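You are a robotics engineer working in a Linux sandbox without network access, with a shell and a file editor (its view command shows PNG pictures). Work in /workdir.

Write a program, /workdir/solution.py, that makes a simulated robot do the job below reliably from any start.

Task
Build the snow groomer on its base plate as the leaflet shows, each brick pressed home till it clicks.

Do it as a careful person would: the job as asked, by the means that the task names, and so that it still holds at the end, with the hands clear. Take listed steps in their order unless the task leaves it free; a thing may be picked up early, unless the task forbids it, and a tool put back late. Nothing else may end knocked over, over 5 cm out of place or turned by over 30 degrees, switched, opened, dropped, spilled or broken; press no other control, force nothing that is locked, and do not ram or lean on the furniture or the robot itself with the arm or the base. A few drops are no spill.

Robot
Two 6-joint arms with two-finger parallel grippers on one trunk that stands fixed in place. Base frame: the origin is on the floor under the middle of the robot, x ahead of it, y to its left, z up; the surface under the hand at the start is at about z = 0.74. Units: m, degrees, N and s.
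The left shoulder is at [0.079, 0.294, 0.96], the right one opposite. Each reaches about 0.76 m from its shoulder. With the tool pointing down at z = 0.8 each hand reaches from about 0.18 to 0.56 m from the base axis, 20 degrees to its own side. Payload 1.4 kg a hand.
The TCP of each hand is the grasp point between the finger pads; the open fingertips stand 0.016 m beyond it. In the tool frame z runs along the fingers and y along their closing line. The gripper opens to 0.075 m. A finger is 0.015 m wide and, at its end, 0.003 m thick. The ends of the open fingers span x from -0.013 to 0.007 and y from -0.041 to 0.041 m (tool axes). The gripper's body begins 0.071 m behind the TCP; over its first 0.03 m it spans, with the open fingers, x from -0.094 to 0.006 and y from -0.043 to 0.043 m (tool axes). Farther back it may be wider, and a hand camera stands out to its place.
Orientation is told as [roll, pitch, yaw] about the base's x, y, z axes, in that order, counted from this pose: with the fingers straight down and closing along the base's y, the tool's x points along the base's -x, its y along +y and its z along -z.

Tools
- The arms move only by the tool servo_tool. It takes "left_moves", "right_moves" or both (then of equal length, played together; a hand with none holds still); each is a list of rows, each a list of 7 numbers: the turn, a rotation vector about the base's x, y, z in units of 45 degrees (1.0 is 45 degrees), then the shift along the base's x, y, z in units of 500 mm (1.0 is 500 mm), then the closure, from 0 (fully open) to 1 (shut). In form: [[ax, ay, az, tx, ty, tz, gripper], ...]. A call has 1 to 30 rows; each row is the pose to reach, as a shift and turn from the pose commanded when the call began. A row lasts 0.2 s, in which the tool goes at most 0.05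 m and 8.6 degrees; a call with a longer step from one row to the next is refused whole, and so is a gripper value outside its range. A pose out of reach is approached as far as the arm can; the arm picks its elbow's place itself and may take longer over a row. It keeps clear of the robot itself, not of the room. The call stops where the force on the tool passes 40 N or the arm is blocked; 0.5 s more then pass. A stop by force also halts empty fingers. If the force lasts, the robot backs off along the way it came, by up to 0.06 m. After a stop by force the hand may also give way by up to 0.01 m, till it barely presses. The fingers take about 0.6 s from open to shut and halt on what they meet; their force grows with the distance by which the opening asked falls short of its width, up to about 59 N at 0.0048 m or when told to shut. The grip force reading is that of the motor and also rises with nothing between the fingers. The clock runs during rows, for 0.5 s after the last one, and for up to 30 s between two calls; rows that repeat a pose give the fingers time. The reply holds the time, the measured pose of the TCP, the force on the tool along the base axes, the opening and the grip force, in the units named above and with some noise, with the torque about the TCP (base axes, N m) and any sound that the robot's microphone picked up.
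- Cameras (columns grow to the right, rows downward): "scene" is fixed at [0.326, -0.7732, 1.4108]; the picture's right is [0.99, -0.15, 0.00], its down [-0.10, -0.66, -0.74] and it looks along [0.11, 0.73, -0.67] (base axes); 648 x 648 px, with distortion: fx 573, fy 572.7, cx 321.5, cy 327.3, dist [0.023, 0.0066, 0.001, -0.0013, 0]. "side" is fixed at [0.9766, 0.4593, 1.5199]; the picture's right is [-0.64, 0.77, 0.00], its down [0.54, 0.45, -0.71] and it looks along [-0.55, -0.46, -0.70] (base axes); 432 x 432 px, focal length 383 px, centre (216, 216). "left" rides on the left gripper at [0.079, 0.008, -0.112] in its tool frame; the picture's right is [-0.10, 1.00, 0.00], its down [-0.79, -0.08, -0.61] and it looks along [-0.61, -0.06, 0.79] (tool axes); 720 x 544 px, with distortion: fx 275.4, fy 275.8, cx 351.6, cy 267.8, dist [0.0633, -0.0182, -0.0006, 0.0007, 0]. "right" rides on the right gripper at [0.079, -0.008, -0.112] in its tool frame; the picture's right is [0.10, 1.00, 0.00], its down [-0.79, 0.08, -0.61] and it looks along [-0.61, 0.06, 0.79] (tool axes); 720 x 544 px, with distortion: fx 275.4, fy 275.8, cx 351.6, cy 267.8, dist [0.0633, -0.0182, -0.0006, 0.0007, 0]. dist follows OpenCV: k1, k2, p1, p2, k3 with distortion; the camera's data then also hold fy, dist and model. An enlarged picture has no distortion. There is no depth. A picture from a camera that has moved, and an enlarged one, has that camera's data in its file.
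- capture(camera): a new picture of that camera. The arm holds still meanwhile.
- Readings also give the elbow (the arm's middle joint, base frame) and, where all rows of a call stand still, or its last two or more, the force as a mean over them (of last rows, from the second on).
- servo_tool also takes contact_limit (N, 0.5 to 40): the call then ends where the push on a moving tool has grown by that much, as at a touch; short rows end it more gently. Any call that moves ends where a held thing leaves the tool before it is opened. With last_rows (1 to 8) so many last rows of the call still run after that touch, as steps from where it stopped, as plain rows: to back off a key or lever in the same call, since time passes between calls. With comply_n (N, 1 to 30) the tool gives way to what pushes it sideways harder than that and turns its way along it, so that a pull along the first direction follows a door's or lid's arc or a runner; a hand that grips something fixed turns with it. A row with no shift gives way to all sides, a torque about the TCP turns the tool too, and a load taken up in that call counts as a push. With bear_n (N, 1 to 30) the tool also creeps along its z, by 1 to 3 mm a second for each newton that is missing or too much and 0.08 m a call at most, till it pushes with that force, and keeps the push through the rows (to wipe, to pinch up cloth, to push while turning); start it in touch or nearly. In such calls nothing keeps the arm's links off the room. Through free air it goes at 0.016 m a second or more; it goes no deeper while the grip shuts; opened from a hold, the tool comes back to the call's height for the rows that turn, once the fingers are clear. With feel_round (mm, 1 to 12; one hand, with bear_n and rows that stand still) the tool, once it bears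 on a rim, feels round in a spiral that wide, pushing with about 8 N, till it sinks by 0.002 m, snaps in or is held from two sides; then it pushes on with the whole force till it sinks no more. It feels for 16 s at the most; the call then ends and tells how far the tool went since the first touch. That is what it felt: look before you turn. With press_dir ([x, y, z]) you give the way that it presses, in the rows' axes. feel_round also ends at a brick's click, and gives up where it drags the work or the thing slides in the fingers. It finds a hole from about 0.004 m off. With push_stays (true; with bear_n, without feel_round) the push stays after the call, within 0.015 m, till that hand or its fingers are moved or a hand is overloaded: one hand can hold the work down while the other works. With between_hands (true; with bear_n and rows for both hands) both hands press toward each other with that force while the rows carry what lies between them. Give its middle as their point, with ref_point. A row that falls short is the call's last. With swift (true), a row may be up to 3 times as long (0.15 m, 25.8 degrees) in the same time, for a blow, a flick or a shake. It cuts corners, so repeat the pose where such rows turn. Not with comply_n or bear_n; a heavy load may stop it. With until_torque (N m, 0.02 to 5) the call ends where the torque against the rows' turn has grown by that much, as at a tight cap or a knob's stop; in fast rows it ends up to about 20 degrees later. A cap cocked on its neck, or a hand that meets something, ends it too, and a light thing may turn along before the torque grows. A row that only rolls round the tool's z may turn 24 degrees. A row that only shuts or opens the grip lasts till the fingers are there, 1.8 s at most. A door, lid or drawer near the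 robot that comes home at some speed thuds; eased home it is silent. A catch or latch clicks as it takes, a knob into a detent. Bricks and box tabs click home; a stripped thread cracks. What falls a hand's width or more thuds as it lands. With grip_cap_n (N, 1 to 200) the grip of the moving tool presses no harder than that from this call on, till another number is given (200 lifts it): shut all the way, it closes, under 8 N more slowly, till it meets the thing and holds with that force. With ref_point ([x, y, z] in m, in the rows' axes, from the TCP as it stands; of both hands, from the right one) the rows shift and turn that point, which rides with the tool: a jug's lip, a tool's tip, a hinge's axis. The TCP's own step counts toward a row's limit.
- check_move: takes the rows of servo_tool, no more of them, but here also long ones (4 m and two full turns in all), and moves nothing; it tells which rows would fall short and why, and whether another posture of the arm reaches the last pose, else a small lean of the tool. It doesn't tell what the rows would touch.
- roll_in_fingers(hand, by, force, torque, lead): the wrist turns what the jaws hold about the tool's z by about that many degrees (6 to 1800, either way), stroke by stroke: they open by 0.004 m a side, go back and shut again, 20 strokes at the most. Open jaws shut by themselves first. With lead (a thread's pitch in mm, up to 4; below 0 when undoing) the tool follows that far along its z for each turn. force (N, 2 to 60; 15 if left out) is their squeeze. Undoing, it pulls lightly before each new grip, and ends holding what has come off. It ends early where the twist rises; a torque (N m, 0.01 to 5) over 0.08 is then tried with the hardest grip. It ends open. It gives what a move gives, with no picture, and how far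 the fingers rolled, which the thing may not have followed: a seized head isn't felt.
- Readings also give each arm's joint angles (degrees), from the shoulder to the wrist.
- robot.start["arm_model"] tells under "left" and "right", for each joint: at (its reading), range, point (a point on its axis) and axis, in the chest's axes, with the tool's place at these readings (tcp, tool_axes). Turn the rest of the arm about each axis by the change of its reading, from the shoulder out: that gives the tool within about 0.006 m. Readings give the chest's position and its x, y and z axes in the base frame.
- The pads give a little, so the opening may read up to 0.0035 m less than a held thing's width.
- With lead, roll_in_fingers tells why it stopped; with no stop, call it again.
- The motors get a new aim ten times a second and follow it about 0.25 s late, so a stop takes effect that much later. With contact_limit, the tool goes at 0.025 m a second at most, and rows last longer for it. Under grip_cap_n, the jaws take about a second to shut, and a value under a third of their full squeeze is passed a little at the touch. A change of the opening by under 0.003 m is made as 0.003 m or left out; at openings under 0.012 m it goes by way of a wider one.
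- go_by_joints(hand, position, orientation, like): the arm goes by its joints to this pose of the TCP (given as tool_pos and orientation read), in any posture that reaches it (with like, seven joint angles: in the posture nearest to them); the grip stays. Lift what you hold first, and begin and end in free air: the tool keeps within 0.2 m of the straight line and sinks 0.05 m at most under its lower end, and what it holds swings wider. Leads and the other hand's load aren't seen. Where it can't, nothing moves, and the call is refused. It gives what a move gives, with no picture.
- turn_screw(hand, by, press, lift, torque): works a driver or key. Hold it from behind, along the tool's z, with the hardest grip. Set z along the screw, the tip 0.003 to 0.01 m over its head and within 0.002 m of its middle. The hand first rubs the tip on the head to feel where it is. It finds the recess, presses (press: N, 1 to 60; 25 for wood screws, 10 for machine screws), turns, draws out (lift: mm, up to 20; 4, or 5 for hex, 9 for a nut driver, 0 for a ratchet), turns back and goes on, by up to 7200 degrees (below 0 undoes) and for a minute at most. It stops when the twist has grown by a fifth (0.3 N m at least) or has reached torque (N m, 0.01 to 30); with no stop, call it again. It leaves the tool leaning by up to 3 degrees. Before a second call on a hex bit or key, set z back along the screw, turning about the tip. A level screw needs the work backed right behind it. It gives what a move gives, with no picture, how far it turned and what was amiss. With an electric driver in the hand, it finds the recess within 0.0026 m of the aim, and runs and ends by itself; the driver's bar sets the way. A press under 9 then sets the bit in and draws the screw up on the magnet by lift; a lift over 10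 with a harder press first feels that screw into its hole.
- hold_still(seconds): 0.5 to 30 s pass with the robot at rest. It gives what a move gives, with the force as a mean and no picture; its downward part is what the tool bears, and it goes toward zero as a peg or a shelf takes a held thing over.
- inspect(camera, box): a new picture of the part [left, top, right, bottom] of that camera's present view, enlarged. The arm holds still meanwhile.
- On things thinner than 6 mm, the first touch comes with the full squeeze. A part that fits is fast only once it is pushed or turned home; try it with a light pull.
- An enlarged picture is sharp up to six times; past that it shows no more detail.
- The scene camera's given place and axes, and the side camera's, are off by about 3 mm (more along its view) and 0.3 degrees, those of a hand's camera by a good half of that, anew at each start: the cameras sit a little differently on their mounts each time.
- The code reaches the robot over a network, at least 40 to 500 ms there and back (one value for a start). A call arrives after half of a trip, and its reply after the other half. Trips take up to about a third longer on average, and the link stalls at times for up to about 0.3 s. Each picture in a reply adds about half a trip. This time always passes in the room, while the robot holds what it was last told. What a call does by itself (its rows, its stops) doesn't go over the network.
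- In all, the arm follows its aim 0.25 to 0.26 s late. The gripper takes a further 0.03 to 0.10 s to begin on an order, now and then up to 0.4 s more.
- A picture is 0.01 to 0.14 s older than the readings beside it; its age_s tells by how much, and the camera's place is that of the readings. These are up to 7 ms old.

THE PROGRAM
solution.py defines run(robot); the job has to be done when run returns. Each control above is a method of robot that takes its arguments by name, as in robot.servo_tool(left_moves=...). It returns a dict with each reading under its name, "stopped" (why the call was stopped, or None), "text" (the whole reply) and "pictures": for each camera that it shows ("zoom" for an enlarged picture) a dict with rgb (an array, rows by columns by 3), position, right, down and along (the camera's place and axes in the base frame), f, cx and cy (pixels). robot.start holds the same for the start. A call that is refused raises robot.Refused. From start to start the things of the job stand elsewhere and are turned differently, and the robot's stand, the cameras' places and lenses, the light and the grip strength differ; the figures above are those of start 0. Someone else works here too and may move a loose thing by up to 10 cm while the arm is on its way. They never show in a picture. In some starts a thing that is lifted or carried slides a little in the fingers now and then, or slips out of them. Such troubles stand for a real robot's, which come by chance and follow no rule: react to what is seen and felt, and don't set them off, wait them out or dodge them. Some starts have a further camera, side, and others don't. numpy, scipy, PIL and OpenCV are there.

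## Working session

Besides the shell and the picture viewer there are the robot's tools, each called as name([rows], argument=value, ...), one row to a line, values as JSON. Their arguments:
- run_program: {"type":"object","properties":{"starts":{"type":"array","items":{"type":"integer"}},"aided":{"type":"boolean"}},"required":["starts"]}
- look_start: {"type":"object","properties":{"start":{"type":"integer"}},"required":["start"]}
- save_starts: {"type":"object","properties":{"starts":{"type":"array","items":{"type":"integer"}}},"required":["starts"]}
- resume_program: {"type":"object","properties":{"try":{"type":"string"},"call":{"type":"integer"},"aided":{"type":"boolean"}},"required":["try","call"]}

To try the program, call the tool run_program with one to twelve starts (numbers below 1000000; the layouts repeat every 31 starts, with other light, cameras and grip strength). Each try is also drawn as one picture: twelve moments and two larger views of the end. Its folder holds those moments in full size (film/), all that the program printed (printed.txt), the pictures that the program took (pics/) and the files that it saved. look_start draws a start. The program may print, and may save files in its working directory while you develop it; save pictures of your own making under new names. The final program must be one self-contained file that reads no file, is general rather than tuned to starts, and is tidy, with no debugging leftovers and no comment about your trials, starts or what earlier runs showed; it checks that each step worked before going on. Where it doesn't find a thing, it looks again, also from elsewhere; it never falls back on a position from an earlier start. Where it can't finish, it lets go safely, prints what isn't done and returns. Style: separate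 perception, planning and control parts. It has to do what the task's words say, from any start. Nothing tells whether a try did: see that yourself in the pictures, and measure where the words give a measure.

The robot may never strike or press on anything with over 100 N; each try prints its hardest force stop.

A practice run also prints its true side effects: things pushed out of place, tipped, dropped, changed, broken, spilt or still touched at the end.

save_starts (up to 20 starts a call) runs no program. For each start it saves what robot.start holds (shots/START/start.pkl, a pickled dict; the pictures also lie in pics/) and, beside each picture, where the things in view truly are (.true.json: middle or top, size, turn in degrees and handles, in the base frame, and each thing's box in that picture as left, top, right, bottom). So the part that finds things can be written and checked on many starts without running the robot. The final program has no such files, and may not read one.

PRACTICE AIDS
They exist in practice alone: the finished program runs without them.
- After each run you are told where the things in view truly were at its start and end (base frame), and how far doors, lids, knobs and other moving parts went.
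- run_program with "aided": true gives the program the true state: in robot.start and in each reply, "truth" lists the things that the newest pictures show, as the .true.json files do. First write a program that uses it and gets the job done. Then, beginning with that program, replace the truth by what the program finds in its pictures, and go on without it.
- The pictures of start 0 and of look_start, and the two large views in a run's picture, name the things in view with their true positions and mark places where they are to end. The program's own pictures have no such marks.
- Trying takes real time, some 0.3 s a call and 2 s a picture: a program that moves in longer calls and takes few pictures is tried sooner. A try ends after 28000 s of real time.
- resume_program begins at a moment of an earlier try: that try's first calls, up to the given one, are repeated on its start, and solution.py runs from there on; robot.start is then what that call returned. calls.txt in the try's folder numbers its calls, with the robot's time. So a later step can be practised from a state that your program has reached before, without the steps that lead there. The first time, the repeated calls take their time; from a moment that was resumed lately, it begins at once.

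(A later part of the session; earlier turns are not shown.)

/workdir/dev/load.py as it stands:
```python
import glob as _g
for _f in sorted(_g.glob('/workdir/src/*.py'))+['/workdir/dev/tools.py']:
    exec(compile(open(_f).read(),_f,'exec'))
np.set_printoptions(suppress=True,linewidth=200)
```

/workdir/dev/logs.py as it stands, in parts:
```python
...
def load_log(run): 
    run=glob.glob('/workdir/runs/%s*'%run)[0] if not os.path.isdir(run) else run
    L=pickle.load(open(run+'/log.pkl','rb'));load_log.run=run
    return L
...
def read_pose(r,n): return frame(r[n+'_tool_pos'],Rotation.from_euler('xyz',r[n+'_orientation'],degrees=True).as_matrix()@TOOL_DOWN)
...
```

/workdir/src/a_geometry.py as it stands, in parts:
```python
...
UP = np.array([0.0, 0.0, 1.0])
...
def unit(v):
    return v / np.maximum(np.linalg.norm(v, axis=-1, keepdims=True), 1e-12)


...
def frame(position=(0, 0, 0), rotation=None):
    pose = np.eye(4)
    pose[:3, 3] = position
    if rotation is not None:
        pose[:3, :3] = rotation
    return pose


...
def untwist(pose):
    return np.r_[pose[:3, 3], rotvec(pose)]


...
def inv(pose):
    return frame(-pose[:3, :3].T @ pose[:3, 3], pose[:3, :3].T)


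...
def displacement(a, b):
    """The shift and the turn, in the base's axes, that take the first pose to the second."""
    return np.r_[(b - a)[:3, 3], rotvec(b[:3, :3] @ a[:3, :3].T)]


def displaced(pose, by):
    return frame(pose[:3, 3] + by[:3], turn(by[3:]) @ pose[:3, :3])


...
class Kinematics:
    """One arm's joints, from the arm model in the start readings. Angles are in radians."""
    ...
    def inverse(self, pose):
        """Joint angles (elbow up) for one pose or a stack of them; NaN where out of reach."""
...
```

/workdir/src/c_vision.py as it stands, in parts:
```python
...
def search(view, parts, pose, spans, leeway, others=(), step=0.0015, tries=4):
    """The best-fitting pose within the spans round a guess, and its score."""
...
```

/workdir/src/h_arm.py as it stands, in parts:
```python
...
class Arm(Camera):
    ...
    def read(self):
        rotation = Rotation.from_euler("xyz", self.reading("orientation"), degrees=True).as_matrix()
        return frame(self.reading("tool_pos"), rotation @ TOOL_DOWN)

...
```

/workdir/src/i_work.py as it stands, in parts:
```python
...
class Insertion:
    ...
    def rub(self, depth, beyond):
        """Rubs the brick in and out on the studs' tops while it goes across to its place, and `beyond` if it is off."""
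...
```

```bash
cd /workdir; cat > dev/joints.py <<'E'
# track the commanded pose through a log; print read joints - commanded joints (deg) ; usage RUN a b
exec(open('/workdir/dev/load.py').read()); exec(open('/workdir/dev/logs.py').read())
import sys
L=load_log(sys.argv[1]);a,b=int(sys.argv[2]),int(sys.argv[3]);S=L[0][2];C={h:read_pose(S,h) for h in('left','right')}
K={h:Kinematics(S['arm_model'][h],np.array(S['chest position'])) for h in C};h='right'
for i,(n,k,r) in enumerate(L):
    if n=='start': continue
    tag=''
    if n=='servo_tool':
        h='left' if 'left_moves' in k else 'right';T=read_pose(r,h);row=np.array(k[h+'_moves'][-1])
        C[h]=displaced(C[h],np.r_[row[3:6]*.5,np.radians(row[:3]*45)])
        if r['stopped'] or 'out of reach' in r['text'] or 'bear_n' in k: C[h]=T;tag='RESET'
        tag+=' n%d'%len(k[h+'_moves'])
    if not a<=i<=b or h+'_tool_pos' not in r: continue
    T=read_pose(r,h)
    base=K[h].base;e=unit(np.r_[T[:2,3]-base,0]);B=np.array([e,np.cross(UP,e),UP]);d=displacement(C[h],T)
    dq=np.degrees(K[h].inverse(T)-K[h].inverse(C[h]))
    print(i,n[:4],'t %.1f'%r['time_s'],'read-cmd',*('%5.1f'%x for x in B@d[:3]*1e3),'| dq',*('%5.2f'%x for x in dq),'| F',*('%5.1f'%x for x in B@r[h+'_contact_force']),'r %.1f z %.1f'%(1e3*np.linalg.norm(T[:2,3]-base),1e3*T[2,3]),tag)
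E
python dev/joints.py 030_start139 896 945
```

```text
896 serv t 1701.9 read-cmd  -0.8   1.3  -3.8 | dq  0.02  0.72 -0.53  0.30 -0.35  0.02 | F   5.0  -0.1  -0.6 r 504.6 z 788.1  n1
898 serv t 1708.0 read-cmd  -0.0   0.2  -3.1 | dq  0.37  0.63 -0.21 -0.09  0.83  0.59 | F   2.6  -0.2  -0.1 r 410.2 z 841.7  n25
900 serv t 1712.1 read-cmd  -0.6  -0.3  -0.2 | dq  0.33  0.13 -0.11  0.13  0.93  0.68 | F  -0.6   0.9   0.8 r 410.1 z 831.4  n3
902 serv t 1714.1 read-cmd  -0.3   0.4  -0.1 | dq  0.43  0.20 -0.24  0.19  0.93  0.78 | F  -0.0  -0.2   1.8 r 409.5 z 827.6  n2
904 serv t 1719.8 read-cmd  -0.4   0.6   1.0 | dq  0.39 -0.05 -0.11  0.19  0.76  0.55 | F  -3.4   0.7   4.5 r 409.5 z 824.0  n21
906 serv t 1725.6 read-cmd  -0.5   1.0   0.4 | dq  0.36 -0.07  0.06  0.00  0.56  0.53 | F  -3.9   1.0   3.3 r 409.5 z 824.1  n18
908 serv t 1731.4 read-cmd  -0.6   1.6  -0.2 | dq  0.41 -0.06  0.19 -0.13  0.47  0.39 | F  -4.2   1.0   2.6 r 409.3 z 824.2  n18
910 serv t 1737.2 read-cmd   0.9   1.0  -0.6 | dq  0.35  0.04  0.11 -0.42  0.52  0.26 | F  -2.9   0.1   1.2 r 410.9 z 824.5  n18
912 serv t 1743.1 read-cmd   1.2   0.4  -1.3 | dq  0.27  0.08  0.22 -0.61  0.52  0.01 | F  -2.7  -0.3   1.7 r 411.1 z 824.5  n18
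914 serv t 1748.9 read-cmd   1.3   0.2  -1.4 | dq  0.26  0.22  0.02 -0.41  0.59 -0.11 | F  -4.5  -0.3  -0.2 r 411.4 z 824.4  n18
916 serv t 1754.7 read-cmd   1.3   0.5  -1.0 | dq  0.30  0.17 -0.01 -0.40  0.60  0.24 | F  -4.1  -0.6   0.1 r 411.3 z 825.5  n18
918 serv t 1760.5 read-cmd   1.2   0.6  -1.3 | dq  0.31  0.19  0.05 -0.48  0.60  0.26 | F  -3.2  -0.1   0.0 r 411.3 z 824.3  n18
920 serv t 1762.8 read-cmd   0.7   0.7  -3.7 | dq  0.35  0.64 -0.13 -0.35  0.62  0.23 | F  -0.5   0.1  -0.6 r 410.8 z 828.9  n1
924 serv t 1771.0 read-cmd  -0.0   0.3  -3.3 | dq  0.28  0.63 -0.19 -0.06  0.58  0.13 | F   3.5   1.1  -0.7 r 408.7 z 828.6  n1
926 serv t 1772.7 read-cmd  -0.5  -0.2  -3.2 | dq  0.22  0.53 -0.06 -0.06  0.57 -0.04 | F   1.7  -0.5  -0.8 r 408.7 z 828.6  n1
928 serv t 1774.4 read-cmd  -0.7   0.1  -3.1 | dq  0.26  0.48 -0.01 -0.05  0.57 -0.10 | F  -0.3  -0.1  -1.0 r 408.8 z 828.7  n1
930 serv t 1776.1 read-cmd   0.4   0.1  -2.0 | dq  0.26  0.45 -0.22 -0.00  0.60 -0.07 | F  -2.8  -0.2  -0.9 r 410.0 z 829.5  n1
932 serv t 1780.3 read-cmd   0.6   0.2  -1.1 | dq  0.27  0.06  0.22 -0.46  0.58  0.01 | F  -2.8  -0.4   0.3 r 410.3 z 825.2  n14
934 serv t 1786.1 read-cmd   1.4   0.4  -1.0 | dq  0.29  0.12  0.08 -0.52  0.60  0.15 | F  -3.8   0.2   0.2 r 411.1 z 824.4  n18
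936 serv t 1791.9 read-cmd   1.1   1.0  -1.6 | dq  0.38  0.19  0.11 -0.53  0.58  0.14 | F  -3.0  -0.2  -0.1 r 410.6 z 824.5  n18
938 serv t 1797.8 read-cmd   0.9   0.3  -1.3 | dq  0.31  0.22 -0.00 -0.36  0.66  0.26 | F  -0.6   0.5   1.9 r 410.5 z 824.8  n18
940 serv t 1803.5 read-cmd   0.2  -0.3  -1.7 | dq  0.23  0.03  0.42 -0.64  0.67  0.00 | F  -2.5  -0.6   0.2 r 410.2 z 825.1  n18
942 serv t 1809.2 read-cmd   0.5  -0.8  -1.4 | dq  0.20  0.07  0.28 -0.50  0.75 -0.12 | F  -3.5  -0.9   1.1 r 410.1 z 824.5  n18
944 serv t 1814.9 read-cmd   1.4   0.2  -1.3 | dq  0.32  0.26 -0.06 -0.40  0.76  0.22 | F  -1.6  -0.4  -0.5 r 411.1 z 825.3  n18
```

```bash
cd /workdir; cat > dev/rubs.py <<'E'
# per landing: radial/tangential error after each rub. usage: rubs.py NNN [min rubs]
import sys,glob,re,numpy as np
least=int(sys.argv[2]) if len(sys.argv)>2 else 4
for f in sorted(glob.glob('/workdir/runs/%s*/trace.txt'%sys.argv[1])):
    seq=[];out=None;name='';last=None;first=None
    def flush(tag):
        global seq
        if len(seq)>=least:
            a=np.array(seq)
            print(f.split('/')[-2][9:],name,tag,'n%d'%len(a),'r0 %.1f'%first,'| r',*('%.1f'%x for x in a[:,0]),'| t',*('%.1f'%x for x in a[:,1]),'| z %.1f F %.1f tilt %.1f yaw %.1f'%tuple(np.median(a[:,2:],0)))
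        seq=[]
    for l in open(f):
        m=re.search(r'STEP BUILD (\w+) (\S+) (\w+).* (left|right) (\S+)',l)
        if m: flush('?');name='%s%s%s%s%s'%(m[1][:2],m[2][:3],m[3][0],m[4][0].upper(),m[5].split('/')[0])
        m=re.search(r'\[(\d+)\] +rub .* out (\S+) (\S+)',l)
        if m:
            out=np.array([float(m[2]),float(m[3])])
            if not seq: first=last[:2]@out;name=name.split('@')[0]+'@'+m[1]
        m=re.search(r' E(w?)(t?) (.*) \| off.* F (\S+) (\S+) (\S+)',l)
        if m:
            e=np.array(m[3].split(),float);last=e
            if out is not None: seq.append([e[:2]@out,e[:2]@[-out[1],out[0]],e[2],float(m[6]),np.hypot(e[3],e[4]),e[5]]);out=None
            elif m[1] or not m[2]: flush('--')
        if 'DONE' in l: flush('OK')
E
python dev/rubs.py 030 8 | awk 'NR%2==0' | cut -c1-170
```

```text
133 gr2x4bL20@116 -- n8 r0 1.8 | r 2.2 2.2 2.2 2.4 2.1 1.9 2.0 2.2 | t 0.6 0.6 0.7 0.7 0.7 0.5 0.6 0.6 | z 4.2 F 0.2 tilt 0.3 yaw 0.1
133 ye2x4sR10@193 -- n8 r0 -1.7 | r -0.5 0.2 1.8 1.8 1.6 1.1 1.8 1.9 | t 0.7 0.5 -0.5 -0.6 -0.5 1.0 1.0 0.0 | z 4.4 F 1.7 tilt 0.5 yaw -0.2
133 bl2x2sR-10@347 -- n8 r0 0.5 | r 2.7 3.0 2.5 2.4 2.9 2.7 1.8 3.0 | t 0.6 0.6 0.9 2.3 3.3 -0.4 -0.1 2.9 | z 4.3 F 1.3 tilt 0.5 yaw 0.5
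133 bl2x4bR0@453 OK n8 r0 1.4 | r -0.2 0.5 0.5 0.9 2.0 1.2 1.1 -0.1 | t 1.1 1.0 0.9 1.1 2.1 2.0 1.5 0.1 | z 4.0 F 1.1 tilt 0.3 yaw -0.3
134 gr2x4bL10@106 -- n8 r0 0.3 | r 2.9 2.5 3.2 2.8 1.3 2.3 1.3 3.0 | t 0.2 0.3 0.0 -1.5 -1.7 -1.5 1.7 1.5 | z 4.3 F 0.7 tilt 0.6 yaw -0.2
134 gr2x4bL0@184 -- n8 r0 -0.6 | r 4.3 3.8 4.1 4.4 3.6 3.6 4.0 4.2 | t -0.1 -0.2 -0.5 -0.7 -0.5 0.0 0.3 -0.5 | z 4.2 F 0.8 tilt 0.6 yaw -0.5
134 gr2x4bL0@242 -- n8 r0 -0.4 | r 2.2 1.2 2.7 2.6 2.5 2.1 2.5 2.7 | t 1.1 1.1 0.6 -0.9 -2.2 -0.0 -0.1 0.1 | z 4.7 F 0.9 tilt 0.6 yaw 0.2
134 re2x6bL0@730 -- n8 r0 3.0 | r 2.4 3.1 3.1 3.4 3.3 3.4 2.6 3.4 | t 0.3 0.2 -0.4 -0.9 -1.2 0.0 0.2 -0.4 | z 4.3 F -0.4 tilt 0.9 yaw -0.3
134 wh2x4bL0@831 -- n8 r0 2.4 | r 0.7 1.6 1.6 2.1 1.4 1.6 1.7 2.3 | t -1.2 -1.3 -1.3 -0.2 1.9 2.0 -1.5 -1.5 | z 4.2 F 0.6 tilt 0.2 yaw 0.3
134 grroubL0@1032 -- n8 r0 -0.6 | r 1.5 1.3 1.7 2.7 2.7 2.6 2.5 2.6 | t -0.0 0.0 -0.0 0.1 0.1 0.1 0.0 -0.0 | z 4.5 F 1.6 tilt 0.6 yaw -0.1
135 bl2x2sR20@193 -- n8 r0 -1.3 | r 2.9 3.2 3.1 3.6 3.1 3.4 3.4 2.9 | t -0.6 -0.7 -0.7 -0.7 0.1 0.2 0.3 -0.4 | z 4.4 F 1.2 tilt 0.6 yaw 0.0
135 ye1x2bL20@454 -- n8 r0 1.4 | r 4.2 2.8 2.6 2.3 3.2 2.5 2.8 2.5 | t -0.4 -0.3 -0.3 -0.7 -0.7 -0.6 -1.2 -1.1 | z 4.3 F 0.6 tilt 0.9 yaw 0.0
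135 ye1x2bL20@506 -- n8 r0 -0.3 | r 2.8 3.7 3.5 4.3 3.5 3.6 3.3 3.6 | t 0.2 0.1 0.1 -0.6 -0.9 -0.8 0.1 0.0 | z 4.3 F 0.6 tilt 0.9 yaw 0.3
136 ye2x4sR0@168 -- n8 r0 -0.8 | r 1.7 1.8 1.7 1.6 1.6 1.5 1.5 1.6 | t -0.3 -0.2 0.1 0.8 0.8 1.2 1.1 1.1 | z 4.8 F 4.4 tilt 1.0 yaw 0.2
136 bl2x4bR10@300 -- n8 r0 1.6 | r 1.0 1.0 2.2 2.6 2.5 2.5 2.5 2.7 | t 0.1 -0.1 -0.6 -0.6 0.2 0.1 -0.0 -0.1 | z 4.0 F 2.0 tilt 0.4 yaw 0.2
136 bl2x4bR10@345 -- n8 r0 0.3 | r 2.5 2.3 1.7 2.3 2.9 1.9 2.2 1.9 | t 0.8 0.8 -0.3 -0.4 -0.2 0.8 0.9 -0.4 | z 4.2 F 0.3 tilt 0.8 yaw 0.1
136 bl2x4bR0@413 -- n8 r0 0.4 | r 1.8 2.3 1.3 2.6 2.8 2.7 2.7 2.0 | t 0.5 0.6 0.4 -0.4 -0.3 -0.0 1.3 0.9 | z 4.5 F 0.5 tilt 0.7 yaw 0.1
136 bl2x4bR10@515 -- n8 r0 1.7 | r 1.6 1.8 3.0 3.3 2.6 3.0 3.0 3.1 | t -0.2 -0.3 -0.5 -0.5 1.1 1.2 -0.4 -0.5 | z 4.1 F 0.8 tilt 0.7 yaw -0.1
136 bl2x4bR10@564 -- n8 r0 0.6 | r 3.9 3.7 3.3 4.2 2.9 3.9 3.6 3.7 | t -0.6 -0.4 -0.4 0.8 0.7 0.1 -0.7 -0.1 | z 4.2 F 0.4 tilt 0.3 yaw -0.1
136 bl2x4bR-10@637 -- n8 r0 -1.1 | r 2.6 2.5 1.9 2.0 2.3 2.4 1.8 2.3 | t -0.3 1.2 1.5 1.2 0.6 0.1 -0.1 1.4 | z 4.5 F 0.6 tilt 0.8 yaw 0.1
136 bl2x4bR0@722 -- n8 r0 0.9 | r 4.4 3.5 3.0 4.7 3.6 3.8 3.5 3.4 | t -0.6 -0.7 -0.4 1.2 1.5 -0.6 -0.6 0.4 | z 4.2 F 0.5 tilt 0.5 yaw 0.1
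136 bl2x4bR0@768 -- n8 r0 -0.0 | r 3.5 2.8 2.9 2.9 2.8 2.2 3.5 2.8 | t 0.1 -0.3 -0.3 -0.2 1.2 1.3 -0.5 0.5 | z 4.3 F 0.6 tilt 1.0 yaw -0.3
136 ye1x2bR0@916 -- n8 r0 -1.7 | r 0.9 0.9 0.6 0.7 0.5 1.0 0.6 0.2 | t 0.8 0.8 0.8 0.6 0.5 0.7 1.0 0.4 | z 4.4 F 0.7 tilt 0.9 yaw -0.6
136 ye1x2bR0@999 -- n8 r0 1.9 | r 1.9 2.0 3.0 4.1 3.4 3.7 2.7 3.5 | t -0.3 -0.4 -0.4 -0.4 1.1 1.3 0.2 -1.4 | z 4.0 F 1.0 tilt 0.5 yaw 0.4
136 ye1x2bR0@1054 -- n8 r0 1.6 | r 2.7 2.4 2.9 2.2 1.4 1.7 2.5 2.6 | t -0.0 0.7 0.6 0.6 -0.4 -0.6 0.6 0.7 | z 4.3 F 0.3 tilt 0.1 yaw 0.3
136 ye1x2bR10@1138 -- n8 r0 -2.1 | r 1.8 1.3 1.5 1.7 1.7 1.6 0.7 2.5 | t 1.1 1.3 1.2 0.8 0.7 0.7 2.3 2.2 | z 4.4 F 0.2 tilt 0.1 yaw -0.3
136 re2x4sR0@1437 -- n8 r0 1.1 | r 1.4 1.3 2.6 2.3 2.5 2.5 2.5 2.4 | t -0.3 -0.4 -0.4 -0.3 -0.3 -0.2 -0.1 -0.2 | z 4.8 F 3.0 tilt 0.8 yaw 0.3
137 ye1x2bR0@434 -- n8 r0 0.5 | r 2.5 1.8 1.8 2.3 2.3 2.7 1.2 2.3 | t -0.7 -0.7 -0.7 -0.7 -1.3 -1.4 -0.3 -0.1 | z 4.7 F 0.1 tilt 0.6 yaw -0.6
137 ye1x2bL10@511 -- n8 r0 -1.5 | r 1.4 1.9 1.8 2.3 1.6 1.7 2.2 1.9 | t -1.5 -1.5 -0.8 0.6 0.7 -0.5 -1.8 -1.7 | z 4.4 F 0.2 tilt 0.6 yaw 0.2
137 grroubR0@854 -- n8 r0 -0.4 | r 1.0 1.1 1.1 1.0 1.0 1.0 0.9 1.0 | t -0.7 -0.7 -0.7 -0.6 -0.6 -0.6 -0.6 -0.6 | z 4.7 F 4.2 tilt 0.4 yaw -0.9
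138 ye2x4sR0@174 -- n8 r0 2.1 | r 3.5 3.7 1.9 3.2 2.1 2.4 3.3 2.2 | t 1.7 -2.6 2.8 3.3 0.4 0.3 1.8 -3.9 | z 4.7 F 0.7 tilt 0.4 yaw 0.1
138 bl2x2sR10@300 -- n8 r0 -0.2 | r -0.3 -0.3 -0.2 1.0 1.8 0.7 1.6 1.3 | t 0.7 0.8 0.8 0.7 0.6 0.5 0.5 0.6 | z 4.4 F 1.3 tilt 0.3 yaw -0.4
138 bl2x2sR10@348 -- n8 r0 0.4 | r 2.5 2.7 2.8 2.5 3.4 3.4 1.6 2.6 | t 1.1 1.2 0.9 0.6 0.5 0.5 1.5 1.7 | z 4.5 F 0.4 tilt 0.4 yaw -0.2
138 ye1x2bL20@565 -- n8 r0 0.4 | r 3.8 2.1 3.2 2.5 3.0 3.1 2.4 1.9 | t 1.8 1.8 -0.7 -0.7 -0.4 0.9 1.1 1.0 | z 4.2 F 0.5 tilt 0.6 yaw -0.7
138 ye1x2bL20@617 -- n8 r0 -0.8 | r 2.3 2.4 1.5 2.3 2.4 2.3 2.9 2.0 | t 0.6 0.5 0.6 -0.2 -0.2 -0.2 0.4 0.9 | z 4.2 F 0.1 tilt 0.5 yaw -0.8
138 re2x4sR0@879 -- n8 r0 1.2 | r 3.5 3.5 3.4 3.1 4.1 3.2 2.9 2.7 | t 0.6 0.5 0.5 0.4 0.6 1.2 2.1 0.2 | z 4.5 F 0.8 tilt 0.6 yaw 0.6
138 re2x4sR0@930 -- n8 r0 0.9 | r 4.3 3.5 4.0 4.0 2.9 2.5 3.5 3.3 | t -0.8 -0.7 -0.1 1.8 1.8 0.1 -0.3 0.7 | z 4.6 F 0.3 tilt 0.4 yaw -0.3
138 re2x4sR10@1003 -- n8 r0 1.0 | r 3.4 3.1 3.2 3.1 3.1 2.7 2.7 2.7 | t -0.6 -0.7 -0.5 0.9 0.9 1.2 1.1 0.3 | z 5.0 F 1.1 tilt 1.0 yaw 0.0
138 re2x4sR0@1073 -- n8 r0 -0.1 | r 2.7 3.4 3.3 4.6 3.5 3.5 3.6 3.5 | t 0.1 -0.1 -0.1 0.7 0.6 0.6 0.6 0.7 | z 4.5 F 1.6 tilt 0.8 yaw 0.1
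138 grroubL10@1159 -- n8 r0 0.1 | r 1.2 1.7 1.8 1.5 2.1 1.8 1.9 1.8 | t 0.9 -0.2 -0.3 -0.1 1.1 0.9 -0.5 -0.4 | z 4.2 F -0.1 tilt 0.3 yaw 0.9
138 grroubR0@1234 -- n8 r0 -0.5 | r 1.0 1.3 1.7 1.3 1.2 1.6 1.6 1.7 | t 0.5 0.4 0.3 0.3 0.4 2.3 2.1 -1.0 | z 3.8 F 0.2 tilt 0.7 yaw 0.2
138 grroubR0@1294 -- n8 r0 -0.2 | r 1.4 1.1 0.6 0.4 0.2 0.5 0.4 1.1 | t 0.2 0.1 0.1 0.7 -0.6 -0.3 2.6 2.1 | z 4.1 F -0.1 tilt 0.6 yaw 0.1
139 ye1x2bR0@368 -- n8 r0 -1.1 | r -0.7 0.1 1.7 1.6 1.3 1.3 2.3 1.4 | t 0.8 0.6 -0.8 -0.9 0.2 0.2 0.0 -1.3 | z 4.4 F 1.7 tilt 0.4 yaw 0.4
139 re2x6bR0@454 -- n8 r0 0.1 | r 1.6 1.3 1.7 1.1 1.3 1.1 1.4 0.7 | t -0.3 -0.4 1.0 1.1 0.3 0.2 0.9 1.0 | z 4.2 F 0.6 tilt 0.4 yaw -0.1
139 re2x6bR-10@616 -- n8 r0 0.1 | r 1.1 2.3 1.2 2.1 2.2 1.7 1.7 1.9 | t 0.8 0.2 -0.3 0.3 1.8 2.0 -0.9 -0.7 | z 4.4 F 0.3 tilt 0.6 yaw -0.1
139 wh2x4bR0@708 -- n8 r0 -0.7 | r 1.9 1.7 2.4 2.4 2.6 2.1 1.9 1.7 | t -0.4 -0.5 0.2 0.2 -0.7 -0.9 -0.3 0.8 | z 4.5 F 0.8 tilt 0.9 yaw 0.1
139 wh2x4bR0@778 -- n8 r0 1.3 | r 0.4 0.9 1.9 2.0 2.3 2.1 2.2 2.4 | t 1.7 1.6 1.1 0.8 0.1 0.1 0.2 1.2 | z 4.4 F 3.0 tilt 0.6 yaw 0.0
139 wh2x4bR0@826 -- n8 r0 -0.8 | r 0.8 1.9 2.0 1.8 2.1 1.8 1.9 2.0 | t 0.7 -0.3 -0.6 0.9 1.2 0.9 -0.7 -0.8 | z 4.3 F 0.3 tilt 0.1 yaw -0.1
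139 re2x4pR10@931 -- n8 r0 1.3 | r 2.1 2.9 2.3 1.9 1.8 2.0 2.9 2.6 | t -0.0 -0.0 -0.2 -1.2 -1.3 -0.2 0.2 -0.7 | z 4.2 F 0.2 tilt 0.8 yaw 0.3
139 re2x4pR0@1000 -- n8 r0 -0.5 | r -0.1 0.0 1.2 1.8 1.8 2.0 1.7 1.5 | t 0.7 0.7 0.6 0.4 0.3 0.8 0.8 0.8 | z 4.1 F 0.8 tilt 0.6 yaw -0.3
139 re2x4pR0@1057 -- n8 r0 0.2 | r 1.3 2.3 2.3 2.3 2.2 2.3 2.0 2.4 | t 1.2 0.6 -0.1 -0.1 2.3 2.3 -0.3 -0.6 | z 4.0 F 1.5 tilt 0.4 yaw 0.1
139 re2x4pR0@1127 -- n8 r0 -0.7 | r 3.0 2.5 2.1 2.3 3.3 2.9 2.3 2.6 | t 0.0 -1.2 -1.4 -0.6 1.1 1.1 -0.8 -0.8 | z 4.5 F 0.2 tilt 1.2 yaw -0.1
139 re2x4pR10@1196 -- n8 r0 0.1 | r 1.4 2.2 2.3 1.9 2.3 2.3 2.4 1.7 | t 0.1 -0.2 0.2 0.9 1.0 0.9 0.1 -0.1 | z 4.0 F 0.4 tilt 0.3 yaw -0.3
139 re2x4pR10@1250 -- n8 r0 0.5 | r 3.1 2.2 1.7 2.2 1.1 2.3 1.4 1.5 | t -0.0 -0.1 1.0 1.1 0.7 -0.4 -0.3 1.0 | z 4.0 F 0.1 tilt 0.4 yaw -0.4
139 re2x4pR-10@1329 -- n8 r0 -0.3 | r 2.3 1.6 1.2 0.9 1.4 1.4 1.1 1.2 | t 0.3 0.0 -0.7 -1.0 1.2 1.1 -1.8 -1.8 | z 4.4 F 0.5 tilt 0.8 yaw 0.6
```

```bash
cd /workdir; cat > dev/rubs2.py <<'E'
import sys,glob,re,numpy as np
R=[]
for f in sorted(glob.glob('/workdir/runs/%s*/trace.txt'%sys.argv[1])):
    out=None;last=None;k=0;land=0;lines=open(f).read().split('\n')
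    for i,l in enumerate(lines):
        if 'STEP' in l: k=land=0
        m=re.search(r'rub d(\S+) .* out (\S+) (\S+)',l)
        if m: out=np.array([float(m[2]),float(m[3])]);d=float(m[1])
        m=re.search(r' E(w?)(t?) (.*) \| off (\S+).* F (\S+) (\S+) (\S+)',l)
        if m:
            e=np.array(m[3].split(),float);F=float(m[7])
            if out is not None:
                t=np.array([-out[1],out[0]]);nxt=' '.join(lines[i+1:i+12]).split(' rub ')[0].split('Ew')[0]
                ok='DONE' in nxt or 'click' in nxt or 'press 36' in nxt
                R.append([k//8,k%8,d,last[:2]@out,last[:2]@t,lastF,e[:2]@out,e[:2]@t,e[2],F,ok,'press' in nxt,float(m[4])]);out=None;k+=1
            last,lastF=e,F
R=np.array(R,float);ok=R[:,10]>0
def tab(name,x,edges,sel):
    print(name,' '.join('[%g..%g) %d/%d'%(a,b,ok[sel&(x>=a)&(x<b)].sum(),(sel&(x>=a)&(x<b)).sum()) for a,b in zip(edges,edges[1:])))
first=R[:,1]==0
for L in range(3): print('landing',L,' '.join('%d/%d'%(ok[(R[:,0]==L)&(R[:,1]==k)].sum(),((R[:,0]==L)&(R[:,1]==k)).sum()) for k in range(8)))
tab('first F',R[:,9],[-9,0,1,2,3,4,5,20],first);tab('later F',R[:,9],[-9,0,1,2,3,4,5,20],~first)
tab('later prevF',R[:,5],[-9,0,1,2,3,4,5,20],~first)
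tab('first r0',R[:,3],[-9,-2,-1,0,1,2,9],first&(R[:,0]==0));tab('first |t0|',abs(R[:,4]),[0,.2,.4,.6,9],first&(R[:,0]==0))
tab('later r0',R[:,3],[-9,-2,-1,0,1,2,3,9],~first)
print('presses',(R[:,11]>0).sum(),'ok',ok.sum())
print('ok: r',np.percentile(R[ok,6],[5,25,50,75,95]).round(1),'t',np.percentile(R[ok,7],[5,25,50,75,95]).round(1),'z',np.percentile(R[ok,8],[5,25,50,75,95]),'off',np.percentile(R[ok,12],[5,25,50,75,95]))
print('fail z',np.percentile(R[~ok,8],[5,25,50,75,95]))
s=first&~ok&(R[:,0]==0)
for x in R[s][:40]: print('r0 %.1f t0 %.1f -> r %.1f t %.1f z %.1f F %.1f'%tuple(x[[3,4,6,7,8,9]]),end=' | ')
E
python dev/rubs2.py 030
```

```text
landing 0 77/148 5/71 6/66 4/60 4/57 2/53 3/51 1/48
landing 1 10/47 0/37 1/37 2/36 1/34 0/33 0/33 0/33
landing 2 1/33 1/32 0/31 1/31 0/30 0/30 0/30 0/30
first F [-9..0) 33/56 [0..1) 32/87 [1..2) 17/41 [2..3) 2/15 [3..4) 4/20 [4..5) 0/7 [5..20) 0/2
later F [-9..0) 17/180 [0..1) 9/382 [1..2) 3/183 [2..3) 1/56 [3..4) 1/32 [4..5) 0/14 [5..20) 0/16
later prevF [-9..0) 3/164 [0..1) 12/377 [1..2) 5/180 [2..3) 5/62 [3..4) 1/44 [4..5) 2/19 [5..20) 3/17
first r0 [-9..-2) 0/0 [-2..-1) 9/16 [-1..0) 24/49 [0..1) 30/46 [1..2) 10/26 [2..9) 4/11
first |t0| [0..0.2) 27/41 [0.2..0.4) 24/40 [0.4..0.6) 9/18 [0.6..9) 17/49
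later r0 [-9..-2) 0/0 [-2..-1) 0/1 [-1..0) 5/26 [0..1) 10/90 [1..2) 13/272 [2..3) 2/316 [3..9) 1/158
presses 125 ok 119
ok: r [-0.1 -0.   0.1  0.2  0.4] t [-0.3 -0.1 -0.   0.1  0.3] z [1.68 2.9  3.1  3.3  3.7 ] off [0.08  0.16  0.22  0.335 0.471]
fail z [3.9   4.2   4.4   4.7   5.345]
r0 -0.8 t0 0.2 -> r 1.1 t -1.3 z 4.1 F 0.5 | r0 1.8 t0 0.4 -> r 2.2 t 0.6 z 4.2 F 2.3 | r0 -1.7 t0 0.8 -> r -0.5 t 0.7 z 4.3 F 4.5 | r0 -0.6 t0 2.1 -> r 2.5 t 1.2 z 4.4 F 0.8 | r0 1.4 t0 1.5 -> r -0.2 t 1.1 z 3.9 F 3.8 | r0 -0.2 t0 1.2 -> r -1.0 t 1.1 z 4.3 F 1.2 | r0 -0.1 t0 1.1 -> r 0.6 t 0.9 z 4.2 F 1.8 | r0 1.6 t0 -0.7 -> r 1.2 t -0.8 z 4.2 F 1.7 | r0 -0.6 t0 0.2 -> r 4.3 t -0.1 z 4.3 F 1.5 | r0 -0.1 t0 -0.3 -> r 2.8 t -0.3 z 4.2 F -0.4 | r0 0.2 t0 -1.0 -> r 1.0 t -1.0 z 4.1 F 4.6 | r0 0.1 t0 0.4 -> r 2.5 t -0.7 z 5.0 F 0.1 | r0 3.0 t0 0.4 -> r 2.4 t 0.3 z 4.1 F 1.8 | r0 1.5 t0 0.2 -> r 1.9 t 0.2 z 4.3 F 3.5 | r0 -0.6 t0 0.0 -> r 1.5 t -0.0 z 4.5 F -0.1 | r0 1.0 t0 -0.3 -> r -0.0 t -1.3 z 4.2 F 0.7 | r0 2.1 t0 -1.0 -> r 1.9 t -0.8 z 4.4 F 0.3 | r0 1.4 t0 -1.0 -> r 0.9 t -0.7 z 4.3 F 2.4 | r0 1.4 t0 -0.5 -> r 4.2 t -0.4 z 4.3 F 2.0 | r0 -0.3 t0 -0.2 -> r 1.3 t -0.0 z 4.6 F 0.1 | r0 1.2 t0 -0.2 -> r 0.7 t -0.5 z 4.7 F 2.8 | r0 -0.0 t0 -1.1 -> r 1.0 t -1.7 z 4.2 F 1.1 | r0 -1.7 t0 0.5 -> r -0.2 t 0.2 z 4.4 F 1.4 | r0 -1.0 t0 1.2 -> r -1.1 t 1.8 z 4.3 F 2.8 | r0 1.6 t0 0.1 -> r 1.0 t 0.1 z 3.9 F 2.4 | r0 0.2 t0 -0.0 -> r 2.4 t -0.1 z 3.9 F 2.2 | r0 -1.0 t0 0.0 -> r 0.8 t -0.3 z 3.9 F 1.5 | r0 1.7 t0 0.2 -> r 1.6 t -0.2 z 4.0 F 3.1 | r0 0.6 t0 1.3 -> r 1.6 t 0.9 z 4.3 F 1.2 | r0 0.9 t0 0.2 -> r 4.4 t -0.6 z 4.7 F 0.5 | r0 -0.1 t0 1.2 -> r 1.0 t 0.4 z 4.0 F -0.2 | r0 1.9 t0 0.7 -> r 1.9 t -0.3 z 3.8 F 2.0 | r0 -0.7 t0 1.4 -> r -0.7 t 1.3 z 3.9 F 3.7 | r0 0.8 t0 -0.5 -> r -0.2 t -0.6 z 4.4 F 3.0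 | r0 -0.0 t0 0.4 -> r -0.3 t 0.6 z 4.0 F 4.0 | r0 1.1 t0 0.0 -> r 1.4 t -0.3 z 4.5 F 3.1 | r0 0.2 t0 -0.1 -> r 1.0 t 1.0 z 4.2 F 3.9 | r0 -1.1 t0 -0.2 -> r 1.0 t -2.4 z 4.3 F 1.1 | r0 -1.0 t0 -0.3 -> r 1.8 t 0.7 z 5.3 F 0.3 | r0 -0.5 t0 -0.1 -> r 0.4 t 0.9 z 4.4 F 0.4 | 
```

```bash
cd /workdir; cat > /tmp/a.py <<'E'
exec(open('/workdir/dev/load.py').read()); exec(open('/workdir/dev/logs.py').read())
import sys
def told(p): return frame(p['position'],np.array([p['right'],p['down'],p['along']]).T)
for run in ('030_start139','030_start136','030_start132'):
  L=load_log(run);S=L[0][2]
  if run.endswith('139'): print([k for k in L[903][2]], L[903][2]['text'][:400]); print(L[902][2]['text'])
  for h in('left','right'):
    M0=inv(read_pose(S,h))@told(S['pictures'][h]);D=[];G=[]
    for i in range(2,len(L)):
        n,k,r=L[i]
        if n=='inspect' and k['camera']==h and L[i-1][0]=='servo_tool' and h+'_moves' in L[i-1][1]:
            T=read_pose(L[i-1][2],h);V=told(r['pictures']['zoom'])@inv(M0);D.append(untwist(inv(T)@V))
            base=np.array([.06,.3 if h=='left' else -.3]);e=unit(np.r_[T[:2,3]-base,0]);B=np.array([e,np.cross(UP,e),UP]);d=displacement(T,V);G.append(np.r_[B@d[:3],B@d[3:]])
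    D=np.array(D)*np.r_[[1e3]*3,[57.3]*3];G=np.array(G)*np.r_[[1e3]*3,[57.3]*3]
    print(run,h,len(D),'tool axes mean',D.mean(0).round(2),'sd',D.std(0).round(2),'| arm axes mean',G.mean(0).round(2),'sd',G.std(0).round(2))
E
python /tmp/a.py; grep -n "class View" -A48 src/c_vision.py
```

```text
['stopped', 'text', '2.77 times; it has an f, cx and cy of its own', 'pictures'] 2.77 times; it has an f, cx and cy of its own
time_s: 1714.1
left_tool_pos: [0.2766, 0.4035, 1.0011]
left_orientation: [0.2, -15.3, 24.4]
left_contact_force: [0.1, -0.5, -0.4]
left_wrist_torque: [-0.01, 0.01, 0.0]
left_opening: 0.0518
left_grasp_force: 0.0
left_joint angles: [-25.4, -11.4, 0.0, 109.2, 66.8, 89.9, -1.0]
left_elbow: [0.0307, 0.2859, 1.219]
right_tool_pos: [0.4657, -0.2447, 0.8276]
right_orientation: [1.2, -8.6, 88.4]
right_contact_force: [0.0, -0.2, 1.8]
right_wrist_torque: [0.01, 0.02, -0.02]
right_opening: 0.0307
right_grasp_force: 49.7
right_joint angles: [10.2, 37.9, 0.0, 88.1, 53.4, 81.3, -78.3]
right_elbow: [0.239, -0.268, 1.1681]
right joints allow a turn about the tool's z of: [200.0, -30.0]
chest position: [-0.0, 0.0, 0.9601]
chest axes: [[1.0, 0.0, 0.0], [0.0, 1.0, 0.0], [0.0, 0.0, 1.0]]
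030_start139 left 17 tool axes mean [-0.36 -0.25 -0.05  0.08  0.05 -0.01] sd [0.16 0.29 0.19 0.04 0.06 0.03] | arm axes mean [ 0.15 -0.32  0.1  -0.03  0.04  0.  ] sd [0.25 0.33 0.19 0.05 0.09 0.04]
030_start139 right 519 tool axes mean [ 0.41 -0.16 -0.01  0.02 -0.    0.02] sd [0.31 0.48 0.22 0.05 0.08 0.03] | arm axes mean [ 0.37  0.11 -0.01  0.07 -0.01 -0.02] sd [0.33 0.5  0.23 0.04 0.05 0.03]
030_start136 left 16 tool axes mean [ 0.38  0.4   0.17 -0.09  0.01  0.03] sd [0.54 0.43 0.3  0.05 0.04 0.03] | arm axes mean [ 0.31 -0.14 -0.16  0.02 -0.02 -0.03] sd [0.41 0.7  0.33 0.06 0.09 0.03]
030_start136 right 533 tool axes mean [ 0.13 -0.8   0.16 -0.05  0.04  0.03] sd [0.53 0.29 0.23 0.06 0.06 0.03] | arm axes mean [ 0.24  0.33 -0.16 -0.04 -0.02 -0.03] sd [0.82 0.43 0.22 0.05 0.08 0.03]
030_start132 left 25 tool axes mean [ 0.04 -0.01 -0.13 -0.04 -0.05 -0.03] sd [0.32 0.25 0.29 0.05 0.06 0.04] | arm axes mean [-0.    0.19  0.13 -0.   -0.01  0.04] sd [0.3  0.19 0.29 0.07 0.07 0.04]
030_start132 right 193 tool axes mean [ 0.04  0.26 -0.3  -0.08 -0.04 -0.03] sd [0.38 0.59 0.29 0.07 0.06 0.04] | arm axes mean [-0.55  0.23  0.14  0.02  0.03  0.04] sd [0.33 0.37 0.34 0.08 0.09 0.04]
12:class View:
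13-    """An undistorted picture. `pose` is the camera's place in the frame that things are given in."""
14-
15-    def __init__(self, picture):
16-        self.rgb = np.asarray(picture["rgb"], np.uint8)
17-        self.f = np.array([picture["f"], picture.get("fy", picture["f"])], float)
18-        self.c = np.array([picture["cx"], picture["cy"]], float)
19-        self.size = np.array(self.rgb.shape[1::-1])
20-        self.valid = np.ones(self.rgb.shape[:2], np.uint8)
21-        if np.any(picture.get("dist", 0)):
22-            matrix = np.array([[self.f[0], 0, self.c[0]], [0, self.f[1], self.c[1]], [0, 0, 1]])
23-            maps = cv2.initUndistortRectifyMap(matrix, np.array(picture["dist"], float), None, matrix,
24-                                               tuple(self.size), cv2.CV_32FC1)
25-            self.rgb = cv2.remap(self.rgb, *maps, cv2.INTER_CUBIC, borderMode=cv2.BORDER_REPLICATE)
26-            self.valid = cv2.remap(self.valid, *maps, cv2.INTER_NEAREST)
27-        self.pose = self.told = camera_pose(picture)
28-        self.smooth = cv2.GaussianBlur(self.rgb.astype(np.float32) + 12, (0, 0), 0.8)
29-        self.log = cv2.GaussianBlur(np.log(self.rgb.astype(np.float32) + 12), (0, 0), 0.8)
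30-        self.blockers = []      # convex things that ride with the camera, as planes in its frame
31-        self.hand_mask = np.zeros(self.valid.shape, bool)
32-        self.leeway = np.array([0.03, 0.03, 0.01, 0.02, 0.02, 0.2])     # how far off things may seem in it
33-        self._fields = {}
34-
35-    @property
36-    def eye(self):
37-        return self.pose[:3, 3]
38-
39-    def pixels(self, local):
40-        return local[..., :2] / np.maximum(local[..., 2:], 1e-3) * self.f + self.c
41-
42-    def project(self, points):
43-        return self.pixels(apply(inv(self.pose), points))
44-
45-    def onto_level(self, pixels, z):
46-        rays = np.concatenate([(pixels - self.c) / self.f, np.ones_like(pixels[..., :1])], -1) @ self.pose[:3, :3].T
47-        return self.eye + rays * (z - self.eye[2]) / np.minimum(rays[..., 2:], -1e-6)
48-
49-    def inside(self, pixels, border=3):
50-        return ((pixels >= border) & (pixels < self.size - 1 - border)).all(-1)
51-
52-    def at(self, image, pixels):
53-        column, row = np.moveaxis(np.clip(pixels + 0.5, 0, self.size - 1).astype(int), -1, 0)
54-        return image[row, column]
55-
56-    def scale(self, point):
57-        """Pixels to a metre at that point."""
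58-        return self.f[0] / max(apply(inv(self.pose), point)[2], 0.03)
59-
60-    def edge_field(self, blur):
```

```bash
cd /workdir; cat exp/slide.py; ls runs/029_start1; sed -n 1,70p runs/029_start1/trace.txt | cut -c1-150 | tail -45
```

```text
# ---- experiment: light landing and sliding on the studs
RES = []
_rng = np.random.default_rng(int(time.time() * 1e3) % 100000)

def _land(self, error, aside, depth):
    hand, lead = self.hand, 0.0
    radial = unit(np.r_[self.brick[:2, 3] - hand.model.base, 0])
    out = unit(radial @ (self.plate @ self.place)[:3, :3] * [1, 1, 0])
    for look in range(1, 5):
        move, height = self.correction(error, aside, out), error[2, 3]
        self.touching = look == 4 or look > 1 and not move.any()
        move[:3] += out * (lead - (error[:3, 3] - aside) @ out)
        move[2] = (STUD_HEIGHT - depth if self.touching else np.clip(height, self.HOVER - 0.001, self.HOVER + 0.002)) - height
        goal = self.plate @ self.place @ displaced(error, move) @ inv(self.load.held)
        hand.checked(hand.move(goal, row_shift=0.004))
        if self.touching:
            return out, error, move, lead
        error = self.measure()
        lead = (lead + (hand.pose - goal)[:3, 3] @ radial) * look / (look + 1)

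def _snap(self):
    e = self.measure(along=True)
    return dict(e=e, plate=self.plate.copy(), F=self.hand.force, M=np.array(self.hand.reading('wrist_torque')), tool=self.hand.pose, q=self.hand.q)

_engage = Insertion.engage
def engage(self):
    hand = self.hand
    error = self.measure()
    for trial in range(9):
        depth = (0.0015, 0.003, 0.0045)[trial % 3]
        aside = 0.0012 * outward(np.float64(_rng.uniform(0, 6.283)))
        out, e0, move, lead = _land(self, error, aside, depth)
        snaps = [_snap(self)]
        for k in range(2):
            e = snaps[-1]['e']
            miss = e[:3, 3] * [1, 1, 0]
            if np.linalg.norm(miss) < 0.0005:
                break
            shift = (self.plate @ self.place)[:3, :3] @ (-miss - unit(miss) * 0.0022) * [1, 1, 0]
            hand.checked(hand.move(shifted(hand.pose, shift), row_shift=0.0008))
            snaps.append(_snap(self))
        RES.append(dict(shape=self.seat.shape.name, depth=depth, aside=aside, out=out, e0=e0, move=move, lead=lead, snaps=snaps))
        pickle.dump(RES, open('slide.pkl', 'wb'))
        hand.checked(hand.move(raised(hand.pose, depth + 0.0035)))
        self.touching = False
        error = self.measure(along=True)
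        RES[-1]['after'] = error
        if error[2, 3] < 0.0045 and self.offset(error) < 0.0005:
            say('CAUGHT')
            hand.checked(hand.move(raised(hand.pose, -depth - 0.0045)))
            self.touching = True
            self.push(FIRM + HARD[:1])
            return True
    return _engage(self)
Insertion.engage = engage
_to_build = World.to_build
_plan = Job.plan
class Enough(Exception): pass
def plan(self):
    if len(self.world.built) >= 3: raise Enough
    return _plan(self)
Job.plan = plan
_run2 = run
def run(robot):
    try: _run2(robot)
    except Enough: pass
calls.txt
film
film.png
log.pkl
pics
printed.txt
slide.pkl
solution.py
trace.txt
[60]    held 0.76 -0.4 -0.2 0.3 0.1 0.1 -0.1
[62]    held 0.76 0.0 0.0 -0.0 -0.0 -0.1 -0.1
[67] STEP relay yellow 1x2 brick right 20/16 cost 3.7 from [ 0.532 -0.126] to [ 0.55 -0.31] t=156
[69]    near 0.86 -2.9 1.7 -1.4 -0.1 0.5 0.2
[71]    near 0.85 0.4 -0.3 0.1 0.1 -0.2 -0.4
[73]    shut 14.7 -1.5 -0.1 1.3 -0.1 -0.0 0.1
[76]    held 0.75 -0.3 0.8 0.1 0.0 -0.1 0.2
[78]    held 0.74 -0.0 0.1 -0.0 0.1 0.1 -0.1
[83] STEP drag right 10/25t cost 3.6 from [ 0.448 -0.016] to [ 0.45 -0.13] t=183
[85]    model 0.81 -0.5 0.6 -0.3 -0.1 0.1 -0.0
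[90]    shut 24.2 -1.2 0.0 0.1 0.1 -0.2 0.1
[92]    press 4 F -2.6 0.6 4.0 T 0.03 0.08 -0.03
[96]    model 0.80 1.6 0.1 -0.9 0.2 0.0 -0.1
[96] STEP relay grey 2x4 brick left 10/32 cost 4.6 from [0.537 0.189] to [0.43 0.05] t=207
[99]    near 0.85 0.0 1.4 -2.9 0.1 0.2 0.3
[101]    near 0.86 0.4 0.1 0.1 0.1 -0.0 -0.0
[103]    shut 30.8 -0.9 0.1 0.5 0.1 -0.2 -0.3
[106]    held 0.82 -0.0 0.7 -0.1 0.1 0.3 0.1
[108]    held 0.77 0.0 0.1 -0.1 -0.0 -0.1 0.0
[113] STEP BUILD grey 2x4 brick right 0/32 cost 1.0 from [0.431 0.05 ] to [-0.08  0.  ] t=244
[117]    near 0.75 -0.6 -0.8 -0.6 -0.1 -0.2 0.2
[119]    near 0.76 0.4 0.9 -0.2 -0.0 -0.0 -0.1
[121]    shut 30.8 0.1 -0.0 0.7 -0.0 0.1 -0.1
[124]    held 0.70 0.3 1.5 2.5 -0.1 0.3 0.6
[127]    model 0.82 0.1 0.1 -2.2 0.3 -0.0 -0.0
[127]    Ew -0.2 -2.0 24.0 -0.4 0.3 0.1 | off 2.06 sc 0.70 0.82 F -2.0 -1.1 1.1
[129]    E -0.9 -0.4 6.9 -0.2 0.2 0.0 | off 0.95 sc 0.70 0.79 F -0.1 -0.7 0.8
[131]    E -0.7 -1.2 6.5 -0.3 0.2 0.0 | off 1.42 sc 0.70 0.79 F -2.2 -1.3 0.0
[133]    E -0.7 -1.4 4.2 -0.2 0.2 0.0 | off 1.57 sc 0.70 0.80 F 0.3 0.2 2.1
[135]    E -0.6 -1.1 4.2 -0.2 0.2 -0.2 | off 1.32 sc 0.70 0.80 F -0.5 -0.7 3.2
[137]    E -0.5 -1.0 4.2 -0.2 0.2 -0.0 | off 1.12 sc 0.70 0.79 F 4.1 -0.8 4.6
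[139]    E -0.7 0.8 5.0 0.2 0.3 0.0 | off 1.05 sc 0.70 0.79 F 2.8 0.5 -0.6
[141]    E -0.3 -0.1 7.1 0.1 0.3 0.0 | off 0.33 sc 0.70 0.79 F -1.6 -0.6 -0.4
[143]    E -0.2 -0.2 7.2 0.1 0.3 0.0 | off 0.33 sc 0.70 0.80 F -0.3 -1.1 -1.4
[145]    E -0.1 -0.5 7.4 0.1 0.3 0.0 | off 0.49 sc 0.70 0.79 F -0.1 -0.1 -1.1
[147]    E -0.1 -0.7 4.9 0.1 0.3 0.0 | off 0.74 sc 0.70 0.80 F -1.1 0.9 1.1
[149]    E -0.1 -0.1 3.2 -0.1 0.2 0.3 | off 0.21 sc 0.70 0.77 F 4.8 1.0 1.3
[151]    E -0.1 -0.1 3.4 0.0 -0.8 0.3 | off 0.21 sc 0.70 0.79 F -0.2 -1.3 -1.3
[151] CAUGHT
[153]    press 18 F -1.0 -0.6 20.1 T 0.06 -0.11 0.0
[154]       ~ {}  heard: click
[154]    press 30 F 1.0 1.2 27.3 T -0.29 0.11 0.0
[155]    press 4 F -2.1 0.5 0.9 T 0.16 -0.02 0.03
[159]    model 0.79 0.5 -0.8 -1.3 0.2 0.1 -0.3
[159]    DONE short 0 q [13. 48. 76. 59. 92. 13.]
```

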